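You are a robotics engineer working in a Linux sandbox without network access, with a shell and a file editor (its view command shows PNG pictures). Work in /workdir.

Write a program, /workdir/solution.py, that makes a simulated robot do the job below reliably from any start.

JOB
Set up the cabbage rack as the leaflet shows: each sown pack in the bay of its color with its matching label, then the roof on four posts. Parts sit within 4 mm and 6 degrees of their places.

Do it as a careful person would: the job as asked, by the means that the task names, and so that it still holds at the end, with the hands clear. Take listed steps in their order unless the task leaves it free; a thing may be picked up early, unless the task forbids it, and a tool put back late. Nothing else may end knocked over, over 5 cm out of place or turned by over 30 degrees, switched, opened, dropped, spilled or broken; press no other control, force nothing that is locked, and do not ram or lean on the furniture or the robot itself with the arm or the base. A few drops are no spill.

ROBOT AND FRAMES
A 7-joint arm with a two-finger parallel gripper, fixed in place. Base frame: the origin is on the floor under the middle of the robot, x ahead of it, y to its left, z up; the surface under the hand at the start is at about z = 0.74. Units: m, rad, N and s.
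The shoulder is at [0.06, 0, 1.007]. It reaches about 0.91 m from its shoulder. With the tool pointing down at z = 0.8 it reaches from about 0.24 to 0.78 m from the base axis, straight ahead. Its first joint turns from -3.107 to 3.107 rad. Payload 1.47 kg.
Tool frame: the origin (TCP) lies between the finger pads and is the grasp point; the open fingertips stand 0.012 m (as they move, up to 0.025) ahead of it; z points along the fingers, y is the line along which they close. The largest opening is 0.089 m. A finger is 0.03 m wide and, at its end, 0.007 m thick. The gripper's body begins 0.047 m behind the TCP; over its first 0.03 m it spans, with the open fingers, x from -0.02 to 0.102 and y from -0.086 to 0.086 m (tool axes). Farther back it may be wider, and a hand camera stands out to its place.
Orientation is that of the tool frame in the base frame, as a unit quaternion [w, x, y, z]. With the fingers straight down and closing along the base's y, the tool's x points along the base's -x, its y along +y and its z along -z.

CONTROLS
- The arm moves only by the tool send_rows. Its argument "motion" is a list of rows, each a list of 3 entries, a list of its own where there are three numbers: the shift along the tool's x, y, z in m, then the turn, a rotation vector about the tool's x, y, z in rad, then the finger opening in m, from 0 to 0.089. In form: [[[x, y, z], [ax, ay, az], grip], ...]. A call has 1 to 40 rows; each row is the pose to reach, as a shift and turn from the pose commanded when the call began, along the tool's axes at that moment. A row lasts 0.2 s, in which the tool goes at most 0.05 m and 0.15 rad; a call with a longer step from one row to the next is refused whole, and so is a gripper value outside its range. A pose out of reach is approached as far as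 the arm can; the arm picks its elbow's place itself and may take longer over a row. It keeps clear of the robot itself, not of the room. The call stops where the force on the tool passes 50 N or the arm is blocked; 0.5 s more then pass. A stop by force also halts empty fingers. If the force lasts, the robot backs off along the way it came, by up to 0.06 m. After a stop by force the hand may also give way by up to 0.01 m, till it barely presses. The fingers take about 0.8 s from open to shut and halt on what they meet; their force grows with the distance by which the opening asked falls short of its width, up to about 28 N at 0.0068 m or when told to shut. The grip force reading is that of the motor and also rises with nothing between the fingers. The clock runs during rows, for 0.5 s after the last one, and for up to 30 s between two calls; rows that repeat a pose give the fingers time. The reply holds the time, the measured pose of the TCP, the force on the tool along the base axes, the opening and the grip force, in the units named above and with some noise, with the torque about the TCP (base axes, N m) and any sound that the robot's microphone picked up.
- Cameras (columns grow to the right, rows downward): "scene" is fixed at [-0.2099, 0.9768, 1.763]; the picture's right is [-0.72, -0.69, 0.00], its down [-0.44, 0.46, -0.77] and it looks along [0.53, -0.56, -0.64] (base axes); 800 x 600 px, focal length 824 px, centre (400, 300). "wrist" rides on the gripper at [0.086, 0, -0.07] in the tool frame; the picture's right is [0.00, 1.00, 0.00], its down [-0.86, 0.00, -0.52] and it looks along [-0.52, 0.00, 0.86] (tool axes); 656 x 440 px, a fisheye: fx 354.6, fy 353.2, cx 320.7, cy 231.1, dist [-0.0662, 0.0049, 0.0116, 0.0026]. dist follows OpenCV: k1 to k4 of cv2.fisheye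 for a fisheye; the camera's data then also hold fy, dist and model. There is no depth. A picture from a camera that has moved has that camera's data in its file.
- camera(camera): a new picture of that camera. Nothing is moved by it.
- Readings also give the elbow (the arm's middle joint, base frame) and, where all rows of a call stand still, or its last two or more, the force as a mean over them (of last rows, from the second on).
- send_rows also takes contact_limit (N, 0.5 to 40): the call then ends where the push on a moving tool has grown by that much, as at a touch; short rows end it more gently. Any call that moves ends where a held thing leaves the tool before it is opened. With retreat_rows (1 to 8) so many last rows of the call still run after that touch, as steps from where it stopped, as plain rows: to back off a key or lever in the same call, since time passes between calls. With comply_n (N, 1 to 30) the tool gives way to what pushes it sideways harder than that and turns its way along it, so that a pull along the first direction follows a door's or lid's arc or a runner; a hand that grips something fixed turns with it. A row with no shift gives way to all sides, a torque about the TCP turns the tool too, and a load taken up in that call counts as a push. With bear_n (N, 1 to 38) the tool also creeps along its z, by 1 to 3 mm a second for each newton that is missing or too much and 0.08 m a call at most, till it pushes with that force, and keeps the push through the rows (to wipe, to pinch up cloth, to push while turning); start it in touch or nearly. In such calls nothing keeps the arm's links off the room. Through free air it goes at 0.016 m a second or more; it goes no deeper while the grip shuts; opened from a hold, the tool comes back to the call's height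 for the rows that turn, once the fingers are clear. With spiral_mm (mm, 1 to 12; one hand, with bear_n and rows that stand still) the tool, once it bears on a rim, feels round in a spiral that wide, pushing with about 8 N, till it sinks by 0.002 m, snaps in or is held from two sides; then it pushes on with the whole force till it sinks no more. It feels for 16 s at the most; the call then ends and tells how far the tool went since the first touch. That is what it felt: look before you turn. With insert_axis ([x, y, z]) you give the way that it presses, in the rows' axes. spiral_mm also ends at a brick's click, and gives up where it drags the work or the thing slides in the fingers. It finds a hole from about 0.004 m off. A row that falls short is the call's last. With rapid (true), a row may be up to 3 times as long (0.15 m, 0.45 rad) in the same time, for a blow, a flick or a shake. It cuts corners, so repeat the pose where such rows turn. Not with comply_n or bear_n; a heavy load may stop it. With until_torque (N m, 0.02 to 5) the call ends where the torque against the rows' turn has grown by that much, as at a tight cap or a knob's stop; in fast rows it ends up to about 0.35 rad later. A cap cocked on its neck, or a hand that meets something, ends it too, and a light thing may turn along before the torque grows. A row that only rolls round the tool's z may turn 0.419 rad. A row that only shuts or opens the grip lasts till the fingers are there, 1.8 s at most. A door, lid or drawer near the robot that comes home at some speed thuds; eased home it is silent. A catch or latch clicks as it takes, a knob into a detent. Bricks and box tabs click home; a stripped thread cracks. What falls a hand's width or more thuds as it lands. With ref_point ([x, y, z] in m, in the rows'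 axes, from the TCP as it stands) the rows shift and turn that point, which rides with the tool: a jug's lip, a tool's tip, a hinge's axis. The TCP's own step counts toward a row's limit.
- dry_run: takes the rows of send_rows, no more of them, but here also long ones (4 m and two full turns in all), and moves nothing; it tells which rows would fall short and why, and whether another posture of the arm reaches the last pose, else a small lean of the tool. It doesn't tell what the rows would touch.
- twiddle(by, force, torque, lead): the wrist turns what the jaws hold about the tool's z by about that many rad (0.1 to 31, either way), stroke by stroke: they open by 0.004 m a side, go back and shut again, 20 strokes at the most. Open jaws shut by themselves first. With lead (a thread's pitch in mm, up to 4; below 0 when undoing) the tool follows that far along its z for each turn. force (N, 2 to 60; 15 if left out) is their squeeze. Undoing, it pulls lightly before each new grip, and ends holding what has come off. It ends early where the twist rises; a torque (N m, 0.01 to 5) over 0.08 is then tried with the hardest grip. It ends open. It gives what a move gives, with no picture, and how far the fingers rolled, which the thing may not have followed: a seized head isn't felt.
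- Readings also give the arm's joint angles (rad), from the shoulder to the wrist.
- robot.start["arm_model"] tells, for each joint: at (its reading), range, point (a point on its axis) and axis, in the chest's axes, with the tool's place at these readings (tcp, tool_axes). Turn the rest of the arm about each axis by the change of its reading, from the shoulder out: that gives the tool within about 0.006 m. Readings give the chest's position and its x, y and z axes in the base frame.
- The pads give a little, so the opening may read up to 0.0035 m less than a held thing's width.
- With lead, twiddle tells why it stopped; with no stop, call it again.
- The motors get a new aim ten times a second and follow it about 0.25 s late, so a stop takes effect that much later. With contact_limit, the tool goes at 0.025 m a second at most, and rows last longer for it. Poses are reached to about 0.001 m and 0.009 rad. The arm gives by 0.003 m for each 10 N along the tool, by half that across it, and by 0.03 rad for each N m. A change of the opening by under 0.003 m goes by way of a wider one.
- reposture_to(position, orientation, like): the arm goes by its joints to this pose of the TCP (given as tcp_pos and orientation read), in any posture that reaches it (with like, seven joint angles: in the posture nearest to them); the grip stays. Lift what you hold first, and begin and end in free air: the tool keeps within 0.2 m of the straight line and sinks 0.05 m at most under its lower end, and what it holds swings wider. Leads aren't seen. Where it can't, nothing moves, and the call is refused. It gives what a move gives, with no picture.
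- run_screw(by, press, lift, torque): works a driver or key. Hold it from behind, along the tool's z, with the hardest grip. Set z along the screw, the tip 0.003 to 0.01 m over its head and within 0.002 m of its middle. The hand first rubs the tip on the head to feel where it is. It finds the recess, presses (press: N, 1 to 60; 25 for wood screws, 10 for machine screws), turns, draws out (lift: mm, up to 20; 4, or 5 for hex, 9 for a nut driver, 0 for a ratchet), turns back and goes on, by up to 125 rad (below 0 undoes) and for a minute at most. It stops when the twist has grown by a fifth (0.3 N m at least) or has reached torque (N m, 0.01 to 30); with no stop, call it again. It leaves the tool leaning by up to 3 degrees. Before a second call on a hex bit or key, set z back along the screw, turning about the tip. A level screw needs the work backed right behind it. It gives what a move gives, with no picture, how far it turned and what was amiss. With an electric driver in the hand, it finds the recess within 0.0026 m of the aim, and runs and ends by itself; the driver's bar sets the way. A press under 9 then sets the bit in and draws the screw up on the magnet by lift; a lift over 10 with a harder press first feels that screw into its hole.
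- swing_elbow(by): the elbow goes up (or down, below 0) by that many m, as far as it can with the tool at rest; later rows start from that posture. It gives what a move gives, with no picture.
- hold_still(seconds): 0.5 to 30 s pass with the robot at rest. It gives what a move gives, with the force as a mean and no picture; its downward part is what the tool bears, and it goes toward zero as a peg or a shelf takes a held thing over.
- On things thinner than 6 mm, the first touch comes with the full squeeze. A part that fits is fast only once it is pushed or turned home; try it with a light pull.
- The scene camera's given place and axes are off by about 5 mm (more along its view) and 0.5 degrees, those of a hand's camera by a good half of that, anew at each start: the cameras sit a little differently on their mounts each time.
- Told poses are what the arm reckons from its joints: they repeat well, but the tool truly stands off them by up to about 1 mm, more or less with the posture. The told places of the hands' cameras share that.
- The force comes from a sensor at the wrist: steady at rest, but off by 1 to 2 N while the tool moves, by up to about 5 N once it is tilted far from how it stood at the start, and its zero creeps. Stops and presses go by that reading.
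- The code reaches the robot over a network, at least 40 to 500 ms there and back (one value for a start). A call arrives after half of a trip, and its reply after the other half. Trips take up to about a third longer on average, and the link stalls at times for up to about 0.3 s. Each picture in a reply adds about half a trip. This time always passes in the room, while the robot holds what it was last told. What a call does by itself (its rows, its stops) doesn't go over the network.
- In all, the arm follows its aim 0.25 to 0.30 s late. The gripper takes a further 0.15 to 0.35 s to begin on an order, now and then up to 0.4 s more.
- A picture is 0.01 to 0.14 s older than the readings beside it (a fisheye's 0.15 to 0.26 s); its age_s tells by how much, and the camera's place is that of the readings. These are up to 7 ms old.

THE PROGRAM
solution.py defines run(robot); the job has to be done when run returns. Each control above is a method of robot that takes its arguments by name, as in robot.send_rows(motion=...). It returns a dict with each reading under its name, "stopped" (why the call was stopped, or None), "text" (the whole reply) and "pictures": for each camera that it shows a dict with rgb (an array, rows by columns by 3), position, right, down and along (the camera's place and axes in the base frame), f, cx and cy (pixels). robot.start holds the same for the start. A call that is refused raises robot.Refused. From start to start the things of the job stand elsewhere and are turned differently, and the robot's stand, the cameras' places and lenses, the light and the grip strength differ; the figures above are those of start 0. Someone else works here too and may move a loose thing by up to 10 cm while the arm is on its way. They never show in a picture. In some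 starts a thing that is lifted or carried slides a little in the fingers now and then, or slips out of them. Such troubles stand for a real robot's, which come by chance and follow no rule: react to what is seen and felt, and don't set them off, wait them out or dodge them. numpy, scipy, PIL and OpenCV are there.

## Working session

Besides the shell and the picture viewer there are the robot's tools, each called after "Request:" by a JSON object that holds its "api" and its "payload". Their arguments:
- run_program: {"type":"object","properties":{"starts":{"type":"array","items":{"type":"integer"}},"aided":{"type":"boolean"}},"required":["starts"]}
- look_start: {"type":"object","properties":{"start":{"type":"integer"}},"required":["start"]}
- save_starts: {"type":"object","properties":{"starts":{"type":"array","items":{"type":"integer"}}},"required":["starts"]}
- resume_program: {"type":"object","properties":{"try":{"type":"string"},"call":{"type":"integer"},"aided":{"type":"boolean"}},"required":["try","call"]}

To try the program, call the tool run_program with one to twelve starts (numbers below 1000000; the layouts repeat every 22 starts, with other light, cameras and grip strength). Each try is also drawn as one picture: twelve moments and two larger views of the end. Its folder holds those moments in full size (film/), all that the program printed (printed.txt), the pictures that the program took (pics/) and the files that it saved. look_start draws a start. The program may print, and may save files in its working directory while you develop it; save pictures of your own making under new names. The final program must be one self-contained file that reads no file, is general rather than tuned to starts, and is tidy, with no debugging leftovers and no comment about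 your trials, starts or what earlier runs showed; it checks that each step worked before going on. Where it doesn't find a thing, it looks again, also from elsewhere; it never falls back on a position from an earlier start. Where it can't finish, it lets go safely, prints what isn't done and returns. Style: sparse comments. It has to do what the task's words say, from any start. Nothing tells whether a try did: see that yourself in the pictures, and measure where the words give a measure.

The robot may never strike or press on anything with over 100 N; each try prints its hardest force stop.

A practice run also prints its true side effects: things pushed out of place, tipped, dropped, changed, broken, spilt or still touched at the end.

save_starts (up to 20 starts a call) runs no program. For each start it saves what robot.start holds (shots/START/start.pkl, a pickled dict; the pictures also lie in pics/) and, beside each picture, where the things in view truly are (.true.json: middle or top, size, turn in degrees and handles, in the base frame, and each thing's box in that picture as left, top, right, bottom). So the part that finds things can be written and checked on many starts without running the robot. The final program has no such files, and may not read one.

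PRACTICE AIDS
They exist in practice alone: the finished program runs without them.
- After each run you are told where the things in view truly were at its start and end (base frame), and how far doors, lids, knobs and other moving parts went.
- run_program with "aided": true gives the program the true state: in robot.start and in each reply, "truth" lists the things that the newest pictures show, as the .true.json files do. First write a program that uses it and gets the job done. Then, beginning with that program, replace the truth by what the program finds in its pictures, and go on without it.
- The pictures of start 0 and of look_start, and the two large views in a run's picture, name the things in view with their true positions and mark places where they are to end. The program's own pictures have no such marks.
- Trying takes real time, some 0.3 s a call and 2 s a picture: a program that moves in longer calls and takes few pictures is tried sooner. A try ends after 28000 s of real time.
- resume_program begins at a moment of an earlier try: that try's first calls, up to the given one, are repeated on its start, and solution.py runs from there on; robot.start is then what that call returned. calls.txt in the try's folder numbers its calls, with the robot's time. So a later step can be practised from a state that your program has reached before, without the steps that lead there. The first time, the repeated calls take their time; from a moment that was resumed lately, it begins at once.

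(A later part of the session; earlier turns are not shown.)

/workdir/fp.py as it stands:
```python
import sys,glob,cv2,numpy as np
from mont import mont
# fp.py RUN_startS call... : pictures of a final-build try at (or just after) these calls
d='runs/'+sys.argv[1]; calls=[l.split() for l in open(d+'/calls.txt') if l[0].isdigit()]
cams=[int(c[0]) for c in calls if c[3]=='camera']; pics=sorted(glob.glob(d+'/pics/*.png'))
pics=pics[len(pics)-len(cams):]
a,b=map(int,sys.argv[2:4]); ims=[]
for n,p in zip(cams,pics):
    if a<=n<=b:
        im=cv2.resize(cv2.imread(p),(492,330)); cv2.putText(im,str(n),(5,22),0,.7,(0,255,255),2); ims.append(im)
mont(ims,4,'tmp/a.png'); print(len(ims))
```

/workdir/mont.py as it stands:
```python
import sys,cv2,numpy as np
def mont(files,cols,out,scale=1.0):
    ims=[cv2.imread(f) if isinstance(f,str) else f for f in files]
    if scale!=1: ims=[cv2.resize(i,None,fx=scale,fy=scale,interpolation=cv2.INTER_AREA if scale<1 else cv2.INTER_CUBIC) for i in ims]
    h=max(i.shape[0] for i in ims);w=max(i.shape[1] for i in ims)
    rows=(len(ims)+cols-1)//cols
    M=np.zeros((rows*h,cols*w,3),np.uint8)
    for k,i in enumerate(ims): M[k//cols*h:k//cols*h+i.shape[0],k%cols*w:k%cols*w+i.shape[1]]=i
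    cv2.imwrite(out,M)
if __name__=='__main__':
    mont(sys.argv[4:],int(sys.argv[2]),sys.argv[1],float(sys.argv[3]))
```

Request:
{"api": "run_program", "payload": {"starts": [229,231,232,233,234,235,236,237,238,239,240,241]}}

```text
start 229: the program ran to its end; ended at 628 s after 342 calls; force stops 0; side effects: none; picture: runs/053_start229/film.png
truly, at the start (base frame, m): rack base middle [0.545, 0.163, 0.76], turned -93.0 degrees; green cell pack middle [0.476, 0.465, 0.769], turned -87.0 degrees; green stake label middle [0.324, -0.164, 0.796], turned -87.0 degrees; red cell pack middle [0.396, 0.398, 0.769], turned -87.0 degrees; red stake label middle [0.319, -0.068, 0.796], turned -87.0 degrees; yellow cell pack middle [0.57, 0.582, 0.769], turned 110.0 degrees; yellow stake label middle [0.325, -0.196, 0.796], turned -87.0 degrees; blue cell pack middle [0.603, 0.401, 0.769], turned -88.0 degrees; blue stake label middle [0.318, -0.1, 0.796], turned -87.0 degrees; purple cell pack middle [0.383, 0.61, 0.769], turned -13.0 degrees; purple stake label middle [0.319, -0.132, 0.796], turned -87.0 degrees; roof post middle [0.649, -0.116, 0.849], turned -118.0 degrees; roof post middle [0.627, -0.159, 0.849], turned -118.0 degrees; roof post middle [0.604, -0.201, 0.849], turned -118.0 degrees; roof post middle [0.582, -0.244, 0.849], turned -118.0 degrees; rack roof middle [0.362, 0.168, 0.757], turned -86.0 degrees
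truly, at the end (base frame, m): rack base middle [0.545, 0.163, 0.76], turned -93.0 degrees; green cell pack middle [0.552, 0.279, 0.779], turned -93.0 degrees; green stake label middle [0.595, 0.276, 0.822], turned -94.0 degrees; red cell pack middle [0.55, 0.222, 0.779], turned -93.0 degrees; yellow cell pack middle [0.546, 0.162, 0.779], turned -93.0 degrees; blue cell pack middle [0.542, 0.103, 0.779], turned -93.0 degrees; purple cell pack middle [0.539, 0.048, 0.779], turned -94.0 degrees; roof post middle [0.484, 0.01, 0.853], turned -108.0 degrees; roof post middle [0.502, 0.321, 0.853], turned -79.0 degrees; roof post middle [0.588, 0.003, 0.853], turned -109.0 degrees; roof post middle [0.607, 0.315, 0.853], turned -94.0 degrees; rack roof middle [0.546, 0.163, 0.952], turned -93.0 degrees; leaflet middle [0.823, 0.132, 0.873], turned -89.0 degrees
The cabbage rack is set up.

start 231: the program ran to its end; ended at 587 s after 320 calls; force stops 0; side effects: none; picture: runs/053_start231/film.png
truly, at the start (base frame, m): rack base middle [0.581, 0.043, 0.76], turned -93.0 degrees; green cell pack middle [0.572, 0.391, 0.769], turned 63.0 degrees; green stake label middle [0.541, -0.306, 0.796], turned -74.0 degrees; red cell pack middle [0.421, 0.301, 0.769], turned -106.0 degrees; red stake label middle [0.515, -0.214, 0.796], turned -74.0 degrees; yellow cell pack middle [0.65, 0.513, 0.769], turned -118.0 degrees; yellow stake label middle [0.55, -0.337, 0.796], turned -74.0 degrees; blue cell pack middle [0.57, 0.287, 0.769], turned -108.0 degrees; blue stake label middle [0.521, -0.245, 0.796], turned -74.0 degrees; purple cell pack middle [0.422, 0.471, 0.769], turned 97.0 degrees; purple stake label middle [0.53, -0.276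, 0.796], turned -74.0 degrees; roof post middle [0.665, -0.228, 0.849], turned -70.0 degrees; roof post middle [0.681, -0.273, 0.849], turned -70.0 degrees; roof post middle [0.697, -0.319, 0.849], turned -70.0 degrees; roof post middle [0.713, -0.364, 0.849], turned -70.0 degrees; rack roof middle [0.395, 0.045, 0.757], turned -92.0 degrees
truly, at the end (base frame, m): rack base middle [0.581, 0.043, 0.76], turned -93.0 degrees; green cell pack middle [0.588, 0.159, 0.779], turned -93.0 degrees; green stake label middle [0.63, 0.157, 0.822], turned -93.0 degrees; red cell pack middle [0.584, 0.101, 0.779], turned -93.0 degrees; yellow cell pack middle [0.582, 0.042, 0.779], turned -93.0 degrees; blue cell pack middle [0.579, -0.016, 0.779], turned -93.0 degrees; purple cell pack middle [0.576, -0.073, 0.779], turned -93.0 degrees; roof post middle [0.641, 0.196, 0.853], turned -33.0 degrees; roof post middle [0.625, -0.115, 0.853], turned -63.0 degrees; roof post middle [0.537, 0.202, 0.853], turned -18.0 degrees; roof post middle [0.521, -0.11, 0.853], turned -63.0 degrees; rack roof middle [0.582, 0.042, 0.952], turned -93.0 degrees; leaflet middle [0.856, 0.155, 0.873], turned -83.0 degrees
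The cabbage rack is set up.

start 232: the program ran to its end; ended at 764 s after 338 calls; force stops 0; side effects: none; picture: runs/053_start232/film.png
truly, at the start (base frame, m): rack base middle [0.538, 0.074, 0.76], turned -95.0 degrees; green cell pack middle [0.62, 0.44, 0.769], turned -93.0 degrees; green stake label middle [0.397, -0.26, 0.796], turned -91.0 degrees; red cell pack middle [0.412, 0.604, 0.769], turned 62.0 degrees; red stake label middle [0.398, -0.164, 0.796], turned -91.0 degrees; yellow cell pack middle [0.326, 0.39, 0.769], turned 11.0 degrees; yellow stake label middle [0.396, -0.292, 0.796], turned -91.0 degrees; blue cell pack middle [0.594, 0.343, 0.769], turned -70.0 degrees; blue stake label middle [0.395, -0.196, 0.796], turned -91.0 degrees; purple cell pack middle [0.471, 0.433, 0.769], turned -10.0 degrees; purple stake label middle [0.395, -0.227, 0.796], turned -91.0 degrees; roof post middle [0.712, -0.159, 0.849], turned -106.0 degrees; roof post middle [0.699, -0.205, 0.849], turned -106.0 degrees; roof post middle [0.686, -0.252, 0.849], turned -106.0 degrees; roof post middle [0.672, -0.298, 0.849], turned -106.0 degrees; rack roof middle [0.35, 0.062, 0.757], turned -91.0 degrees
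truly, at the end (base frame, m): rack base middle [0.538, 0.074, 0.76], turned -95.0 degrees; green cell pack middle [0.547, 0.19, 0.779], turned -94.0 degrees; red cell pack middle [0.544, 0.131, 0.779], turned -95.0 degrees; yellow cell pack middle [0.538, 0.074, 0.779], turned -95.0 degrees; blue cell pack middle [0.532, 0.016, 0.779], turned -95.0 degrees; purple cell pack middle [0.528, -0.043, 0.779], turned -95.0 degrees; purple stake label middle [0.571, -0.045, 0.822], turned -95.0 degrees; roof post middle [0.576, -0.085, 0.853], turned -95.0 degrees; roof post middle [0.602, 0.225, 0.853], turned 10.0 degrees; roof post middle [0.499, 0.234, 0.853], turned -35.0 degrees; roof post middle [0.472, -0.077, 0.853], turned -83.0 degrees; rack roof middle [0.539, 0.074, 0.952], turned -95.0 degrees; leaflet middle [0.814, 0.13, 0.873], turned -84.0 degrees
The cabbage rack is set up.

start 233: the program ran to its end; ended at 729 s after 371 calls; force stops 0; side effects: none; picture: runs/053_start233/film.png
truly, at the start (base frame, m): rack base middle [0.546, 0.042, 0.76], turned -96.0 degrees; green cell pack middle [0.505, 0.369, 0.769], turned -92.0 degrees; green stake label middle [0.355, -0.303, 0.796], turned -91.0 degrees; red cell pack middle [0.348, 0.276, 0.769], turned -74.0 degrees; red stake label middle [0.357, -0.207, 0.796], turned -91.0 degrees; yellow cell pack middle [0.641, 0.481, 0.769], turned -95.0 degrees; yellow stake label middle [0.354, -0.335, 0.796], turned -91.0 degrees; blue cell pack middle [0.545, 0.286, 0.769], turned 102.0 degrees; blue stake label middle [0.354, -0.239, 0.796], turned -91.0 degrees; purple cell pack middle [0.35, 0.433, 0.769], turned 76.0 degrees; purple stake label middle [0.353, -0.271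, 0.796], turned -91.0 degrees; roof post middle [0.594, -0.24, 0.849], turned -118.0 degrees; roof post middle [0.571, -0.283, 0.849], turned -118.0 degrees; roof post middle [0.548, -0.325, 0.849], turned -118.0 degrees; roof post middle [0.525, -0.367, 0.849], turned -118.0 degrees; rack roof middle [0.343, 0.038, 0.757], turned -89.0 degrees
truly, at the end (base frame, m): rack base middle [0.546, 0.042, 0.76], turned -96.0 degrees; green cell pack middle [0.558, 0.157, 0.779], turned -96.0 degrees; red cell pack middle [0.552, 0.1, 0.779], turned -97.0 degrees; yellow cell pack middle [0.547, 0.041, 0.779], turned -96.0 degrees; blue cell pack middle [0.54, -0.017, 0.779], turned -96.0 degrees; purple cell pack middle [0.534, -0.074, 0.779], turned -96.0 degrees; purple stake label middle [0.578, -0.077, 0.822], turned -96.0 degrees; roof post middle [0.582, -0.119, 0.853], turned -111.0 degrees; roof post middle [0.613, 0.192, 0.853], turned -3.0 degrees; roof post middle [0.51, 0.202, 0.853], turned -35.0 degrees; roof post middle [0.479, -0.108, 0.853], turned -99.0 degrees; rack roof middle [0.547, 0.042, 0.952], turned -96.0 degrees; leaflet middle [0.821, 0.082, 0.873], turned -86.0 degrees
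The cabbage rack is set up.

start 234: the program ran to its end; ended at 651 s after 353 calls; force stops 0; side effects: none; picture: runs/053_start234/film.png
truly, at the start (base frame, m): rack base middle [0.617, 0.144, 0.76], turned -102.0 degrees; green cell pack middle [0.726, 0.54, 0.769], turned -89.0 degrees; green stake label middle [0.404, -0.197, 0.796], turned -96.0 degrees; red cell pack middle [0.454, 0.385, 0.769], turned -89.0 degrees; red stake label middle [0.414, -0.102, 0.796], turned -96.0 degrees; yellow cell pack middle [0.508, 0.5, 0.769], turned 17.0 degrees; yellow stake label middle [0.401, -0.229, 0.796], turned -96.0 degrees; blue cell pack middle [0.637, 0.435, 0.769], turned 29.0 degrees; blue stake label middle [0.408, -0.134, 0.796], turned -96.0 degrees; purple cell pack middle [0.385, 0.508, 0.769], turned 149.0 degrees; purple stake label middle [0.405, -0.165, 0.796], turned -96.0 degrees; roof post middle [0.618, -0.105, 0.849], turned -113.0 degrees; roof post middle [0.6, -0.149, 0.849], turned -113.0 degrees; roof post middle [0.581, -0.193, 0.849], turned -113.0 degrees; roof post middle [0.562, -0.237, 0.849], turned -113.0 degrees; rack roof middle [0.416, 0.153, 0.757], turned -93.0 degrees
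truly, at the end (base frame, m): rack base middle [0.617, 0.144, 0.76], turned -102.0 degrees; green cell pack middle [0.639, 0.257, 0.779], turned -102.0 degrees; red cell pack middle [0.628, 0.2, 0.779], turned -101.0 degrees; yellow cell pack middle [0.617, 0.145, 0.779], turned -102.0 degrees; blue cell pack middle [0.606, 0.088, 0.779], turned -102.0 degrees; purple cell pack middle [0.594, 0.031, 0.779], turned -101.0 degrees; roof post middle [0.534, 0.002, 0.853], turned -101.0 degrees; roof post middle [0.597, 0.307, 0.853], turned -87.0 degrees; roof post middle [0.636, -0.02, 0.853], turned -117.0 degrees; roof post middle [0.699, 0.286, 0.853], turned -87.0 degrees; rack roof middle [0.618, 0.144, 0.952], turned -101.0 degrees; leaflet middle [0.846, 0.186, 0.873], turned -91.0 degrees
The cabbage rack is set up.

start 235: the program ran to its end; ended at 624 s after 332 calls; force stops 0; side effects: none; picture: runs/053_start235/film.png
truly, at the start (base frame, m): rack base middle [0.437, 0.401, 0.76], turned -46.0 degrees; green cell pack middle [0.254, 0.587, 0.769], turned -62.0 degrees; green stake label middle [0.568, 0.069, 0.796], turned -68.0 degrees; red cell pack middle [0.13, 0.424, 0.769], turned 120.0 degrees; red stake label middle [0.531, 0.158, 0.796], turned -68.0 degrees; yellow cell pack middle [0.091, 0.619, 0.769], turned -13.0 degrees; yellow stake label middle [0.58, 0.04, 0.796], turned -68.0 degrees; blue cell pack middle [0.139, 0.8, 0.769], turned -68.0 degrees; blue stake label middle [0.541, 0.128, 0.796], turned -68.0 degrees; purple cell pack middle [0.044, 0.505, 0.769], turned -125.0 degrees; purple stake label middle [0.553, 0.098, 0.796], turned -68.0 degrees; roof post middle [0.617, 0.198, 0.849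], turned -41.0 degrees; roof post middle [0.654, 0.166, 0.849], turned -41.0 degrees; roof post middle [0.69, 0.135, 0.849], turned -41.0 degrees; roof post middle [0.727, 0.104, 0.849], turned -41.0 degrees; rack roof middle [0.309, 0.273, 0.757], turned -51.0 degrees
truly, at the end (base frame, m): rack base middle [0.437, 0.401, 0.76], turned -46.0 degrees; green cell pack middle [0.358, 0.484, 0.779], turned -46.0 degrees; green stake label middle [0.389, 0.514, 0.822], turned -46.0 degrees; red cell pack middle [0.398, 0.444, 0.779], turned -46.0 degrees; yellow cell pack middle [0.438, 0.402, 0.779], turned -46.0 degrees; blue cell pack middle [0.479, 0.36, 0.779], turned -46.0 degrees; purple cell pack middle [0.519, 0.316, 0.779], turned -46.0 degrees; roof post middle [0.366, 0.549, 0.853], turned -1.0 degrees; roof post middle [0.583, 0.325, 0.853], turned -31.0 degrees; roof post middle [0.291, 0.477, 0.853], turned 14.0 degrees; roof post middle [0.508, 0.253, 0.853], turned -16.0 degrees; rack roof middle [0.438, 0.402, 0.952], turned -46.0 degrees; leaflet middle [0.533, 0.632, 0.873], turned -52.0 degrees
The cabbage rack is set up.

start 236: the program ran to its end; ended at 739 s after 334 calls; force stops 0; side effects: none; picture: runs/053_start236/film.png
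truly, at the start (base frame, m): rack base middle [0.545, 0.187, 0.76], turned -89.0 degrees; green cell pack middle [0.508, 0.581, 0.769], turned -104.0 degrees; green stake label middle [0.348, -0.115, 0.796], turned -87.0 degrees; red cell pack middle [0.351, 0.437, 0.769], turned -100.0 degrees; red stake label middle [0.343, -0.019, 0.796], turned -87.0 degrees; yellow cell pack middle [0.54, 0.719, 0.769], turned -77.0 degrees; yellow stake label middle [0.349, -0.147, 0.796], turned -87.0 degrees; blue cell pack middle [0.591, 0.439, 0.769], turned -87.0 degrees; blue stake label middle [0.342, -0.051, 0.796], turned -87.0 degrees; purple cell pack middle [0.348, 0.605, 0.769], turned 26.0 degrees; purple stake label middle [0.344, -0.083, 0.796], turned -87.0 degrees; roof post middle [0.557, -0.05, 0.849], turned -83.0 degrees; roof post middle [0.563, -0.098, 0.849], turned -83.0 degrees; roof post middle [0.568, -0.146, 0.849], turned -83.0 degrees; roof post middle [0.574, -0.193, 0.849], turned -83.0 degrees; rack roof middle [0.363, 0.203, 0.757], turned -85.0 degrees
truly, at the end (base frame, m): rack base middle [0.545, 0.187, 0.76], turned -89.0 degrees; green cell pack middle [0.543, 0.303, 0.779], turned -89.0 degrees; green stake label middle [0.587, 0.304, 0.822], turned -89.0 degrees; red cell pack middle [0.544, 0.245, 0.779], turned -91.0 degrees; yellow cell pack middle [0.546, 0.187, 0.779], turned -89.0 degrees; blue cell pack middle [0.546, 0.129, 0.779], turned -88.0 degrees; purple cell pack middle [0.547, 0.07, 0.779], turned -89.0 degrees; roof post middle [0.594, 0.344, 0.853], turned -29.0 degrees; roof post middle [0.599, 0.033, 0.853], turned -58.0 degrees; roof post middle [0.49, 0.342, 0.853], turned -29.0 degrees; roof post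 middle [0.495, 0.031, 0.853], turned -59.0 degrees; rack roof middle [0.546, 0.188, 0.952], turned -89.0 degrees; leaflet middle [0.788, 0.108, 0.873], turned -84.0 degrees
The cabbage rack is set up.

start 237: the program ran to its end; ended at 655 s after 305 calls; force stops 0; side effects: none; picture: runs/053_start237/film.png
truly, at the start (base frame, m): rack base middle [0.662, 0.159, 0.76], turned -92.0 degrees; green cell pack middle [0.694, 0.498, 0.769], turned -88.0 degrees; green stake label middle [0.579, -0.162, 0.796], turned -90.0 degrees; red cell pack middle [0.433, 0.384, 0.769], turned -87.0 degrees; red stake label middle [0.58, -0.066, 0.796], turned -90.0 degrees; yellow cell pack middle [0.596, 0.609, 0.769], turned -109.0 degrees; yellow stake label middle [0.579, -0.194, 0.796], turned -90.0 degrees; blue cell pack middle [0.722, 0.418, 0.769], turned -110.0 degrees; blue stake label middle [0.577, -0.098, 0.796], turned -90.0 degrees; purple cell pack middle [0.457, 0.503, 0.769], turned -137.0 degrees; purple stake label middle [0.577, -0.13, 0.796], turned -90.0 degrees; roof post middle [0.671, -0.107, 0.849], turned -74.0 degrees; roof post middle [0.684, -0.153, 0.849], turned -74.0 degrees; roof post middle [0.698, -0.199, 0.849], turned -74.0 degrees; roof post middle [0.712, -0.245, 0.849], turned -74.0 degrees; rack roof middle [0.461, 0.165, 0.757], turned -92.0 degrees
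truly, at the end (base frame, m): rack base middle [0.662, 0.159, 0.76], turned -92.0 degrees; green cell pack middle [0.665, 0.276, 0.779], turned -92.0 degrees; red cell pack middle [0.664, 0.217, 0.779], turned -92.0 degrees; yellow cell pack middle [0.662, 0.159, 0.779], turned -92.0 degrees; blue cell pack middle [0.66, 0.1, 0.779], turned -92.0 degrees; purple cell pack middle [0.659, 0.042, 0.779], turned -92.0 degrees; purple stake label middle [0.701, 0.041, 0.822], turned -92.0 degrees; roof post middle [0.719, 0.313, 0.853], turned -32.0 degrees; roof post middle [0.708, 0.001, 0.853], turned -62.0 degrees; roof post middle [0.615, 0.317, 0.853], turned -32.0 degrees; roof post middle [0.604, 0.005, 0.853], turned -62.0 degrees; rack roof middle [0.663, 0.159, 0.952], turned -92.0 degrees
The cabbage rack is set up.

start 238: the program ran to its end; ended at 648 s after 310 calls; force stops 0; side effects: none; picture: runs/053_start238/film.png
truly, at the start (base frame, m): rack base middle [0.609, 0.192, 0.76], turned -77.0 degrees; green cell pack middle [0.664, 0.538, 0.769], turned -79.0 degrees; green stake label middle [0.436, -0.145, 0.796], turned -92.0 degrees; red cell pack middle [0.41, 0.422, 0.769], turned -60.0 degrees; red stake label middle [0.44, -0.049, 0.796], turned -92.0 degrees; yellow cell pack middle [0.51, 0.644, 0.769], turned -31.0 degrees; yellow stake label middle [0.435, -0.177, 0.796], turned -92.0 degrees; blue cell pack middle [0.613, 0.459, 0.769], turned -80.0 degrees; blue stake label middle [0.436, -0.081, 0.796], turned -92.0 degrees; purple cell pack middle [0.407, 0.563, 0.769], turned 171.0 degrees; purple stake label middle [0.435, -0.113, 0.796], turned -92.0 degrees; roof post middle [0.633, -0.09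, 0.849], turned -113.0 degrees; roof post middle [0.614, -0.134, 0.849], turned -113.0 degrees; roof post middle [0.595, -0.178, 0.849], turned -113.0 degrees; roof post middle [0.576, -0.222, 0.849], turned -113.0 degrees; rack roof middle [0.398, 0.178, 0.757], turned -88.0 degrees
truly, at the end (base frame, m): rack base middle [0.61, 0.192, 0.76], turned -77.0 degrees; green cell pack middle [0.583, 0.304, 0.779], turned -77.0 degrees; green stake label middle [0.626, 0.314, 0.822], turned -77.0 degrees; red cell pack middle [0.598, 0.248, 0.779], turned -77.0 degrees; yellow cell pack middle [0.61, 0.191, 0.779], turned -77.0 degrees; blue cell pack middle [0.624, 0.135, 0.779], turned -77.0 degrees; purple cell pack middle [0.637, 0.079, 0.779], turned -77.0 degrees; roof post middle [0.594, 0.028, 0.853], turned -107.0 degrees; roof post middle [0.523, 0.332, 0.853], turned -77.0 degrees; roof post middle [0.695, 0.051, 0.853], turned -108.0 degrees; roof post middle [0.625, 0.355, 0.853], turned -77.0 degrees; rack roof middle [0.611, 0.192, 0.952], turned -77.0 degrees; leaflet middle [0.856, 0.204, 0.873], turned -93.0 degrees
The cabbage rack is set up.

start 239: the program ran to its end; ended at 576 s after 309 calls; force stops 0; side effects: none; picture: runs/053_start239/film.png
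truly, at the start (base frame, m): rack base middle [0.612, 0.099, 0.76], turned -90.0 degrees; green cell pack middle [0.609, 0.409, 0.769], turned -97.0 degrees; green stake label middle [0.493, -0.27, 0.796], turned -91.0 degrees; red cell pack middle [0.452, 0.329, 0.769], turned 74.0 degrees; red stake label middle [0.494, -0.174, 0.796], turned -91.0 degrees; yellow cell pack middle [0.593, 0.541, 0.769], turned 114.0 degrees; yellow stake label middle [0.493, -0.302, 0.796], turned -91.0 degrees; blue cell pack middle [0.597, 0.342, 0.769], turned 91.0 degrees; blue stake label middle [0.491, -0.206, 0.796], turned -91.0 degrees; purple cell pack middle [0.414, 0.505, 0.769], turned 11.0 degrees; purple stake label middle [0.491, -0.238, 0.796], turned -91.0 degrees; roof post middle [0.619, -0.2, 0.849], turned -104.0 degrees; roof post middle [0.608, -0.247, 0.849], turned -104.0 degrees; roof post middle [0.596, -0.294, 0.849], turned -104.0 degrees; roof post middle [0.584, -0.34, 0.849], turned -104.0 degrees; rack roof middle [0.431, 0.087, 0.757], turned -94.0 degrees
truly, at the end (base frame, m): rack base middle [0.612, 0.099, 0.76], turned -90.0 degrees; green cell pack middle [0.613, 0.214, 0.779], turned -90.0 degrees; red cell pack middle [0.612, 0.157, 0.779], turned -90.0 degrees; yellow cell pack middle [0.612, 0.098, 0.779], turned -90.0 degrees; blue cell pack middle [0.611, 0.042, 0.779], turned -91.0 degrees; purple cell pack middle [0.611, -0.017, 0.779], turned -90.0 degrees; purple stake label middle [0.653, -0.018, 0.822], turned -91.0 degrees; roof post middle [0.664, 0.255, 0.853], turned -45.0 degrees; roof post middle [0.663, -0.057, 0.853], turned -75.0 degrees; roof post middle [0.56, 0.255, 0.853], turned -30.0 degrees; roof post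 middle [0.558, -0.057, 0.853], turned -75.0 degrees; rack roof middle [0.612, 0.099, 0.952], turned -90.0 degrees; leaflet middle [0.828, 0.184, 0.873], turned -95.0 degrees
The cabbage rack is set up.

start 240: the program ran to its end; ended at 706 s after 315 calls; force stops 0; side effects: none; picture: runs/053_start240/film.png
truly, at the start (base frame, m): rack base middle [0.574, -0.003, 0.76], turned -90.0 degrees; green cell pack middle [0.562, 0.333, 0.769], turned -89.0 degrees; green stake label middle [0.435, -0.301, 0.796], turned -80.0 degrees; red cell pack middle [0.354, 0.312, 0.769], turned 62.0 degrees; red stake label middle [0.418, -0.206, 0.796], turned -80.0 degrees; yellow cell pack middle [0.452, 0.454, 0.769], turned 23.0 degrees; yellow stake label middle [0.44, -0.332, 0.796], turned -80.0 degrees; blue cell pack middle [0.642, 0.244, 0.769], turned -63.0 degrees; blue stake label middle [0.421, -0.238, 0.796], turned -80.0 degrees; purple cell pack middle [0.686, 0.412, 0.769], turned 9.0 degrees; purple stake label middle [0.426, -0.269, 0.796], turned -80.0 degrees; roof post middle [0.606, -0.223, 0.849], turned -82.0 degrees; roof post middle [0.613, -0.27, 0.849], turned -82.0 degrees; roof post middle [0.62, -0.318, 0.849], turned -82.0 degrees; roof post middle [0.627, -0.365, 0.849], turned -82.0 degrees; rack roof middle [0.369, 0.039, 0.757], turned -88.0 degrees
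truly, at the end (base frame, m): rack base middle [0.574, -0.003, 0.76], turned -90.0 degrees; green cell pack middle [0.574, 0.113, 0.779], turned -90.0 degrees; green stake label middle [0.617, 0.114, 0.822], turned -90.0 degrees; red cell pack middle [0.574, 0.055, 0.779], turned -90.0 degrees; red stake label middle [0.617, 0.055, 0.822], turned -90.0 degrees; yellow cell pack middle [0.574, -0.003, 0.779], turned -90.0 degrees; yellow stake label middle [0.616, -0.002, 0.822], turned -90.0 degrees; blue cell pack middle [0.575, -0.06, 0.779], turned -90.0 degrees; blue stake label middle [0.619, -0.061, 0.822], turned -90.0 degrees; purple cell pack middle [0.574, -0.12, 0.779], turned -90.0 degrees; purple stake label middle [0.617, -0.12, 0.822], turned 90.0 degrees; roof post middle [0.625, 0.153, 0.853], turned -45.0 degrees; roof post middle [0.625, -0.159, 0.853], turned -75.0 degrees; roof post middle [0.521, 0.153, 0.853], turned -30.0 degrees; roof post middle [0.522, -0.159, 0.853], turned -60.0 degrees; rack roof middle [0.574, -0.002, 0.952], turned -90.0 degrees
The cabbage rack is set up.

start 241: the program ran to its end; ended at 678 s after 320 calls; force stops 0; side effects: none; picture: runs/053_start241/film.png
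truly, at the start (base frame, m): rack base middle [0.546, 0.075, 0.76], turned -86.0 degrees; green cell pack middle [0.597, 0.578, 0.769], turned -103.0 degrees; green stake label middle [0.351, -0.259, 0.796], turned -88.0 degrees; red cell pack middle [0.346, 0.328, 0.769], turned -76.0 degrees; red stake label middle [0.348, -0.163, 0.796], turned -88.0 degrees; yellow cell pack middle [0.57, 0.448, 0.769], turned 158.0 degrees; yellow stake label middle [0.352, -0.291, 0.796], turned -88.0 degrees; blue cell pack middle [0.592, 0.335, 0.769], turned -90.0 degrees; blue stake label middle [0.346, -0.195, 0.796], turned -88.0 degrees; purple cell pack middle [0.399, 0.447, 0.769], turned -93.0 degrees; purple stake label middle [0.347, -0.227, 0.796], turned -88.0 degrees; roof post middle [0.506, -0.19, 0.849], turned -58.0 degrees; roof post middle [0.531, -0.231, 0.849], turned -58.0 degrees; roof post middle [0.556, -0.272, 0.849], turned -58.0 degrees; roof post middle [0.581, -0.313, 0.849], turned -58.0 degrees; rack roof middle [0.351, 0.083, 0.757], turned -86.0 degrees
truly, at the end (base frame, m): rack base middle [0.546, 0.075, 0.76], turned -86.0 degrees; green cell pack middle [0.538, 0.19, 0.779], turned -86.0 degrees; green stake label middle [0.58, 0.192, 0.822], turned -86.0 degrees; red cell pack middle [0.543, 0.132, 0.779], turned -85.0 degrees; yellow cell pack middle [0.546, 0.075, 0.779], turned -86.0 degrees; blue cell pack middle [0.55, 0.016, 0.779], turned -86.0 degrees; purple cell pack middle [0.556, -0.041, 0.779], turned -85.0 degrees; roof post middle [0.586, 0.234, 0.853], turned -11.0 degrees; roof post middle [0.61, -0.077, 0.853], turned -41.0 degrees; roof post middle [0.482, 0.226, 0.853], turned 4.0 degrees; roof post middle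 [0.506, -0.085, 0.853], turned -41.0 degrees; rack roof middle [0.547, 0.075, 0.952], turned -86.0 degrees; leaflet middle [0.775, 0.127, 0.873], turned -92.0 degrees
The cabbage rack is set up.
```

```bash
cd /workdir && cat > meas53.py <<'P'
import numpy as np
D={229:("545 163 -93","552 279 -93;550 222 -93;546 162 -93;542 103 -93;539 48 -94","484 10;502 321;588 3;607 315","546 163 -93","595 276"),
231:("581 43 -93","588 159 -93;584 101 -93;582 42 -93;579 -16 -93;576 -73 -93","641 196;625 -115;537 202;521 -110","582 42 -93","630 157"),
232:("538 74 -95","547 190 -94;544 131 -95;538 74 -95;532 16 -95;528 -43 -95","576 -85;602 225;499 234;472 -77","539 74 -95","571 -45"),
233:("546 42 -96","558 157 -96;552 100 -97;547 41 -96;540 -17 -96;534 -74 -96","582 -119;613 192;510 202;479 -108","547 42 -96","578 -77"),
234:("617 144 -102","639 257 -102;628 200 -101;617 145 -102;606 88 -102;594 31 -101","534 2;597 307;636 -20;699 286","618 144 -101",""),
235:("437 401 -46","358 484 -46;398 444 -46;438 402 -46;479 360 -46;519 316 -46","366 549;583 325;291 477;508 253","438 402 -46","389 514"),
236:("545 187 -89","543 303 -89;544 245 -91;546 187 -89;546 129 -88;547 70 -89","594 344;599 33;490 342;495 31","546 188 -89","587 304"),
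237:("662 159 -92","665 276 -92;664 217 -92;662 159 -92;660 100 -92;659 42 -92","719 313;708 1;615 317;604 5","663 159 -92","701 41"),
238:("610 192 -77","583 304 -77;598 248 -77;610 191 -77;624 135 -77;637 79 -77","594 28;523 332;695 51;625 355","611 192 -77","626 314"),
239:("612 99 -90","613 214 -90;612 157 -90;612 98 -90;611 42 -91;611 -17 -90","664 255;663 -57;560 255;558 -57","612 99 -90","653 -18"),
240:("574 -3 -90","574 113 -90;574 55 -90;574 -3 -90;575 -60 -90;574 -120 -90","625 153;625 -159;521 153;522 -159","574 -2 -90","617 114;617 55;616 -2;619 -61;617 -120"),
241:("546 75 -86","538 190 -86;543 132 -85;546 75 -86;550 16 -86;556 -41 -85","586 234;610 -77;482 226;506 -85","547 75 -86","580 192")}
P=lambda s:np.array([r.split() for r in s.split(';')],float)
for k,(r,p,q,f,l) in D.items():
    r=P(r)[0]; a=np.radians(r[2]); R=np.array([[np.cos(a),-np.sin(a)],[np.sin(a),np.cos(a)]])
    p,q,f=P(p),P(q),P(f); lp=(p[:,:2]-r[:2])@R; lq=(q-r[:2])@R; ll=(P(l)-r[:2])@R if l else np.full((1,2),np.nan)
    print(k,'pack %.1f mm %d deg'%(np.hypot(lp[:,0]-58*np.arange(-2,3),lp[:,1]).max(),abs(p[:,2]-r[2]).max()),'label %.1f'%np.hypot(ll[:,0]-58*np.round(ll[:,0]/58),ll[:,1]-43.2).max(),'post %.1f'%np.hypot(*(abs(lq)-(156,52)).T).max(),'roof %.1f mm %d deg'%(np.hypot(*(f[0,:2]-r[:2])),abs(f[0,2]-r[2])))
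P
python meas53.py; for d in runs/053_start*; do echo $d holds: $(grep hold_still $d/calls.txt | cut -d' ' -f1 | tr '\n' ' '); done; grep -n "SOCKETS *=" -A5 solution.py; cat sheet.py; python sheet.py 053
```

```text
229 pack 2.2 mm 1 deg label 1.0 post 2.2 roof 1.0 mm 0 deg
231 pack 1.5 mm 0 deg label 0.5 post 0.6 roof 1.4 mm 0 deg
232 pack 1.4 mm 1 deg label 0.3 post 1.4 roof 1.0 mm 0 deg
233 pack 1.4 mm 1 deg label 1.5 post 1.1 roof 1.0 mm 0 deg
234 pack 2.2 mm 1 deg label nan post 1.6 roof 1.0 mm 1 deg
235 pack 2.1 mm 0 deg label 1.6 post 0.3 roof 1.4 mm 0 deg
236 pack 1.0 mm 2 deg label 0.9 post 1.3 roof 1.4 mm 0 deg
237 pack 1.5 mm 0 deg label 0.6 post 0.6 roof 1.0 mm 0 deg
238 pack 1.4 mm 0 deg label 0.7 post 1.3 roof 1.0 mm 0 deg
239 pack 1.4 mm 1 deg label 2.4 post 2.0 roof 0.0 mm 0 deg
240 pack 1.4 mm 0 deg label 1.8 post 1.0 roof 1.0 mm 0 deg
241 pack 1.9 mm 1 deg label 2.0 post 1.6 roof 1.0 mm 0 deg
runs/053_start229 holds:
runs/053_start231 holds:
runs/053_start232 holds: 45
runs/053_start233 holds: 82
runs/053_start234 holds:
runs/053_start235 holds:
runs/053_start236 holds:
runs/053_start237 holds:
runs/053_start238 holds:
runs/053_start239 holds:
runs/053_start240 holds:
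runs/053_start241 holds:
1419:SOCKETS = {'pack': Socket(0.03, 0.022, (0,), 0.0, 4, 5), 'label': Socket(0.036, 0.028, (0, 180), 0.043, 4, 3),
1420-           'post': Socket(0.03, 0.022, range(0, 360, 15), 0.022, 12, 8), 'roof': Socket(0.021, 0.005, (0, 180), 0.0, 4, 6)}
1421-Grasp = collections.namedtuple('Grasp', 'name hand grip width touch askew')
1422-LET_GO = collections.defaultdict(float, label=0.015, post=0.006)
1423-HOVER, LIFT, PAD, OVER_FLOOR = 0.026, 0.046, 0.012, 0.005
1424-
import sys,glob,json,cv2,numpy as np
run=sys.argv[1]; ims=[]
for d in sorted(glob.glob('runs/%s_start*'%run)):
    pics=sorted(glob.glob(d+'/pics/*_wrist.png'))
    # the slanted look of the inspection: 5th from last as a rule
    im=cv2.imread(pics[-int(sys.argv[2]) if len(sys.argv)>2 else -5]); h,w=im.shape[:2]
    im=cv2.resize(im[0:250,110:540],(440,256),interpolation=cv2.INTER_CUBIC)
    cv2.putText(im,d.split('start')[1],(5,22),0,.7,(0,255,255),2); ims.append(im)
while len(ims)%4: ims.append(0*ims[0])
cv2.imwrite('tmp/a.png',np.vstack([np.hstack(ims[i:i+4]) for i in range(0,len(ims),4)]))
```

View /workdir/tmp/a.png

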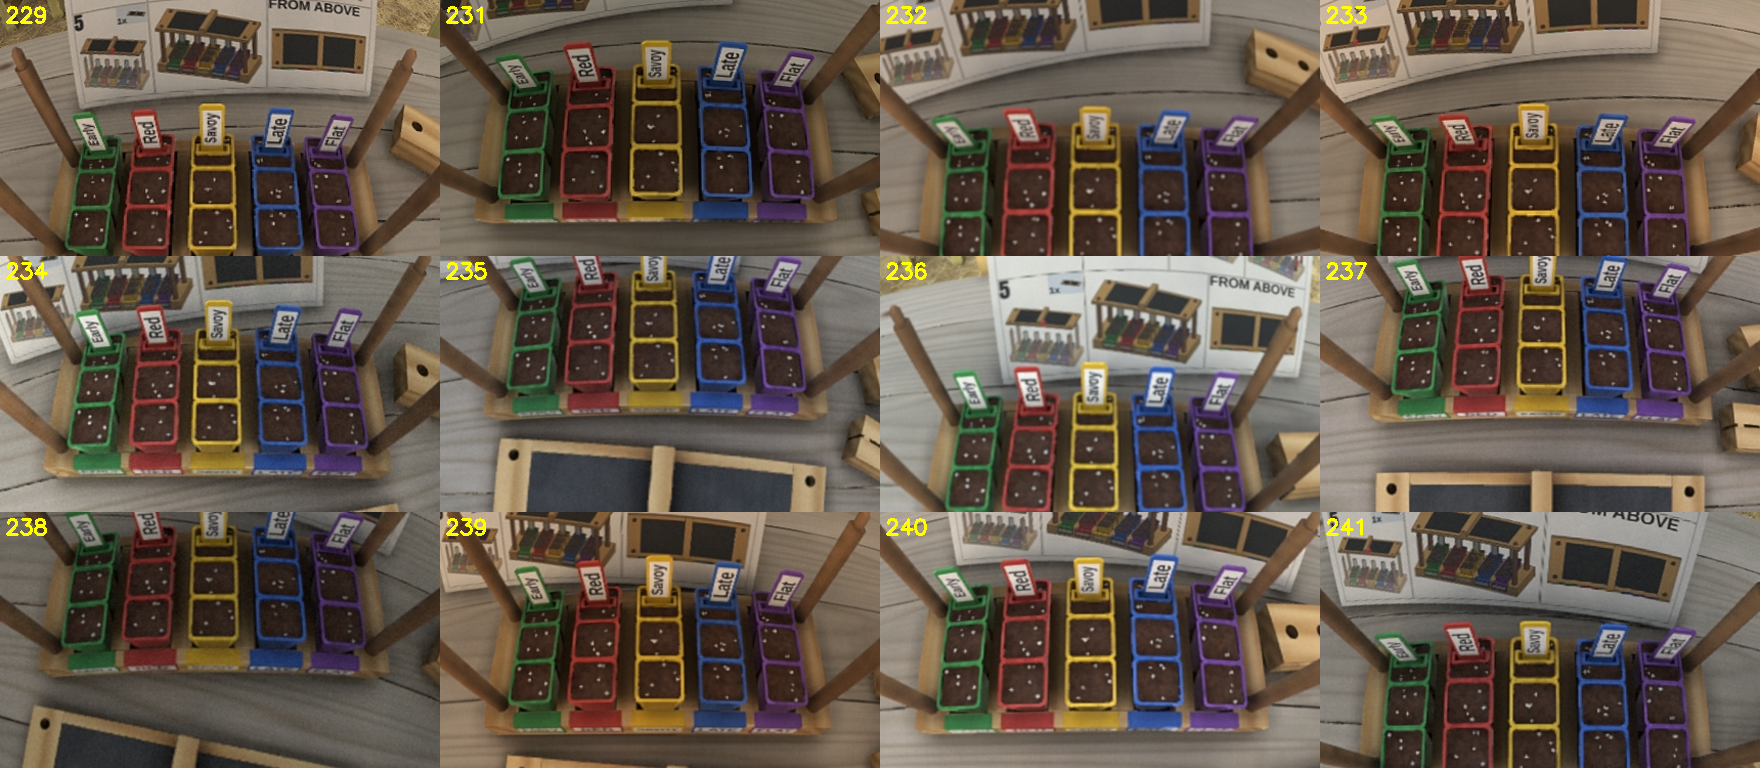

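View /workdir/runs/053_start240/film.png

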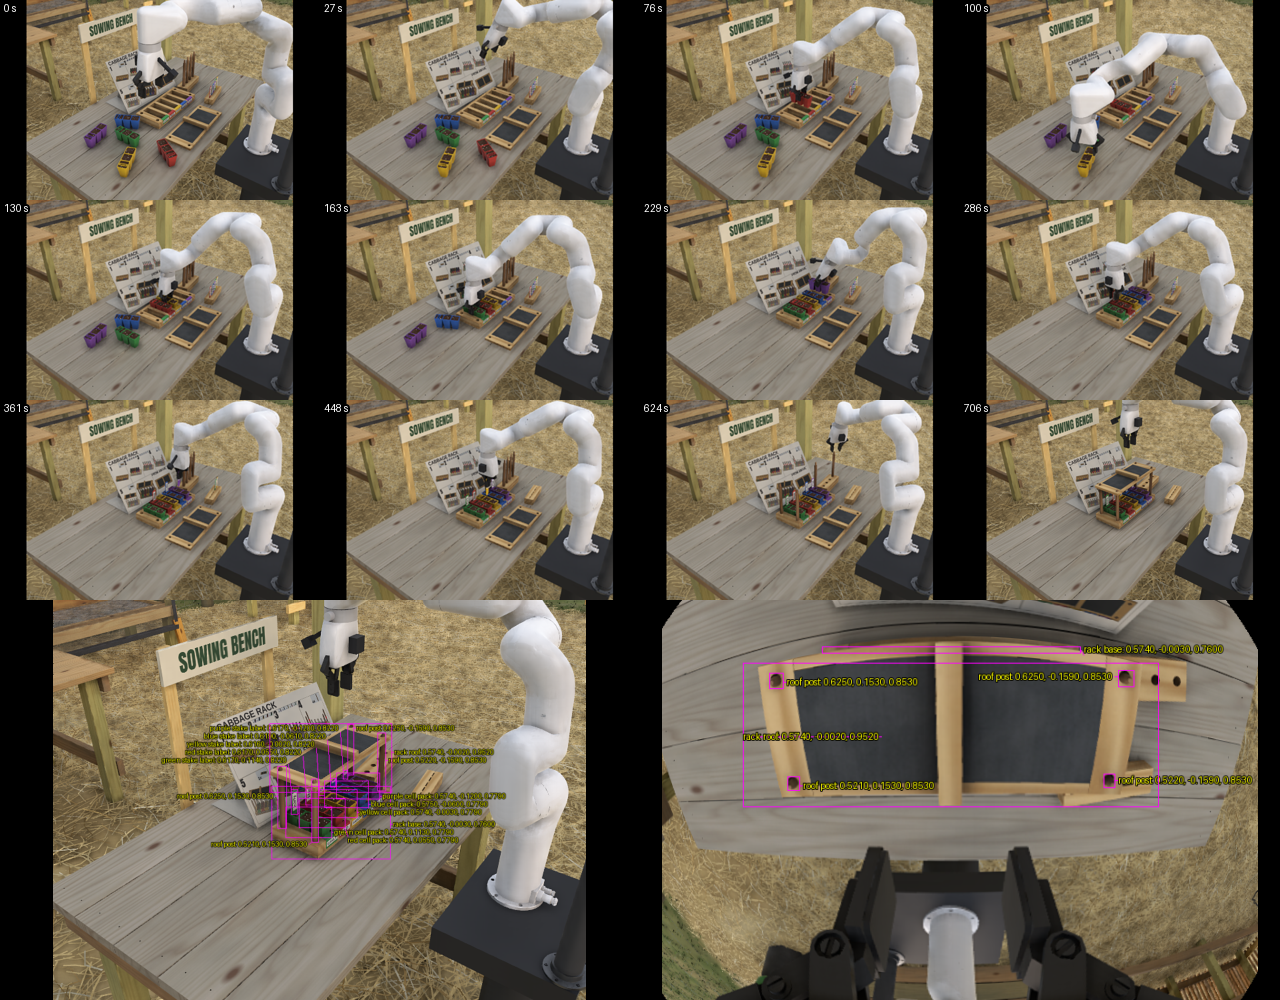

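```bash
cd /workdir && for d in runs/053_start*; do echo $d scene pics: $(ls $d/pics | grep scene.png | tr '\n' ' '); done
python fp.py 053_start232 36 62 && cp tmp/a.png tmp/b1.png; python fp.py 053_start233 72 100 && cp tmp/a.png tmp/b2.png
python - <<'P'
import cv2,numpy as np
a,b=cv2.imread('/workdir/tmp/b1.png'),cv2.imread('/workdir/tmp/b2.png')
im=np.vstack([a,np.full((20,a.shape[1],3),255,np.uint8),b]); cv2.imwrite('/workdir/tmp/b.png',cv2.resize(im,None,fx=.75,fy=.75,interpolation=cv2.INTER_AREA))
P
sed -n 40,47p runs/053_start232/calls.txt; cmp solution.py old/solution_053.py && echo same; grep -n '#' solution.py | grep -viE '^[0-9]+:# -{10}' | head -40
```

```text
runs/053_start229 scene pics: 000_scene.png 220_scene.png 222_scene.png 226_scene.png 228_scene.png 232_scene.png 234_scene.png
runs/053_start231 scene pics: 000_scene.png
runs/053_start232 scene pics: 000_scene.png 170_scene.png 172_scene.png
runs/053_start233 scene pics: 000_scene.png
runs/053_start234 scene pics: 000_scene.png 245_scene.png 247_scene.png
runs/053_start235 scene pics: 000_scene.png
runs/053_start236 scene pics: 000_scene.png
runs/053_start237 scene pics: 000_scene.png
runs/053_start238 scene pics: 000_scene.png
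runs/053_start239 scene pics: 000_scene.png
runs/053_start240 scene pics: 000_scene.png
runs/053_start241 scene pics: 000_scene.png
8
11
40 99.9 s send_rows
41 102.5 s send_rows
42 102.9 s camera
43 105.6 s send_rows
44 108.6 s send_rows
45 110.0 s hold_still
46 111.9 s send_rows
47 112.4 s camera
same
24:# Every part has its origin in the middle of its foot; the rack's +y is its back, a pack's +y its slot end.
165:# The ways that a part can lie, as its upward direction; the later a group, the more regrasps it takes.
212:# Tones are log(R/G), log(B/G) in a picture whose bench top has been made grey.
967:        # Rows count from the commanded pose, which is not told; it is followed here and drawn toward the readings.
998:                # A leaning hand that swings round may flip the wrist over or leave the reach, so it turns upright.
1237:            # The packs have play in their bays, so the rack's own edges decide.
1407:# A grip: the lines along which the fingers may close, the width there, the opening asked for, and places for the pads.
1416:# A socket: its depth, how near to its floor counts as in, the turns that fit, how far before it the part waits,
1417:# and the forces that stop the part at the rim and further down.
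1473:        # Fingertips that stand flat on the bench ride up over a label; their corners catch it.
1630:            # A post rolls out from under a finger.
1633:            # A pack that is wedged in a bay comes out over the wall that it leans on.
1665:# How far a part may have slid in the fingers, along and about the tool's axes.
1668:# A label either stands on its blunt tip or has tipped against one end of its slot.
1691:    # ---- taking
1709:        # Taking other packs first makes room for a fallen one, unless that is in their way.
1817:    # ---- the part in the hand
1841:            # A label that is held by its faces shows only its edge: a small offset is taken as sideways, a large one is a slide.
1914:    # ---- placing
1984:            # A label draws its light pack along, so it is aimed partway to where the two belong.
2019:    # ---- checking
```

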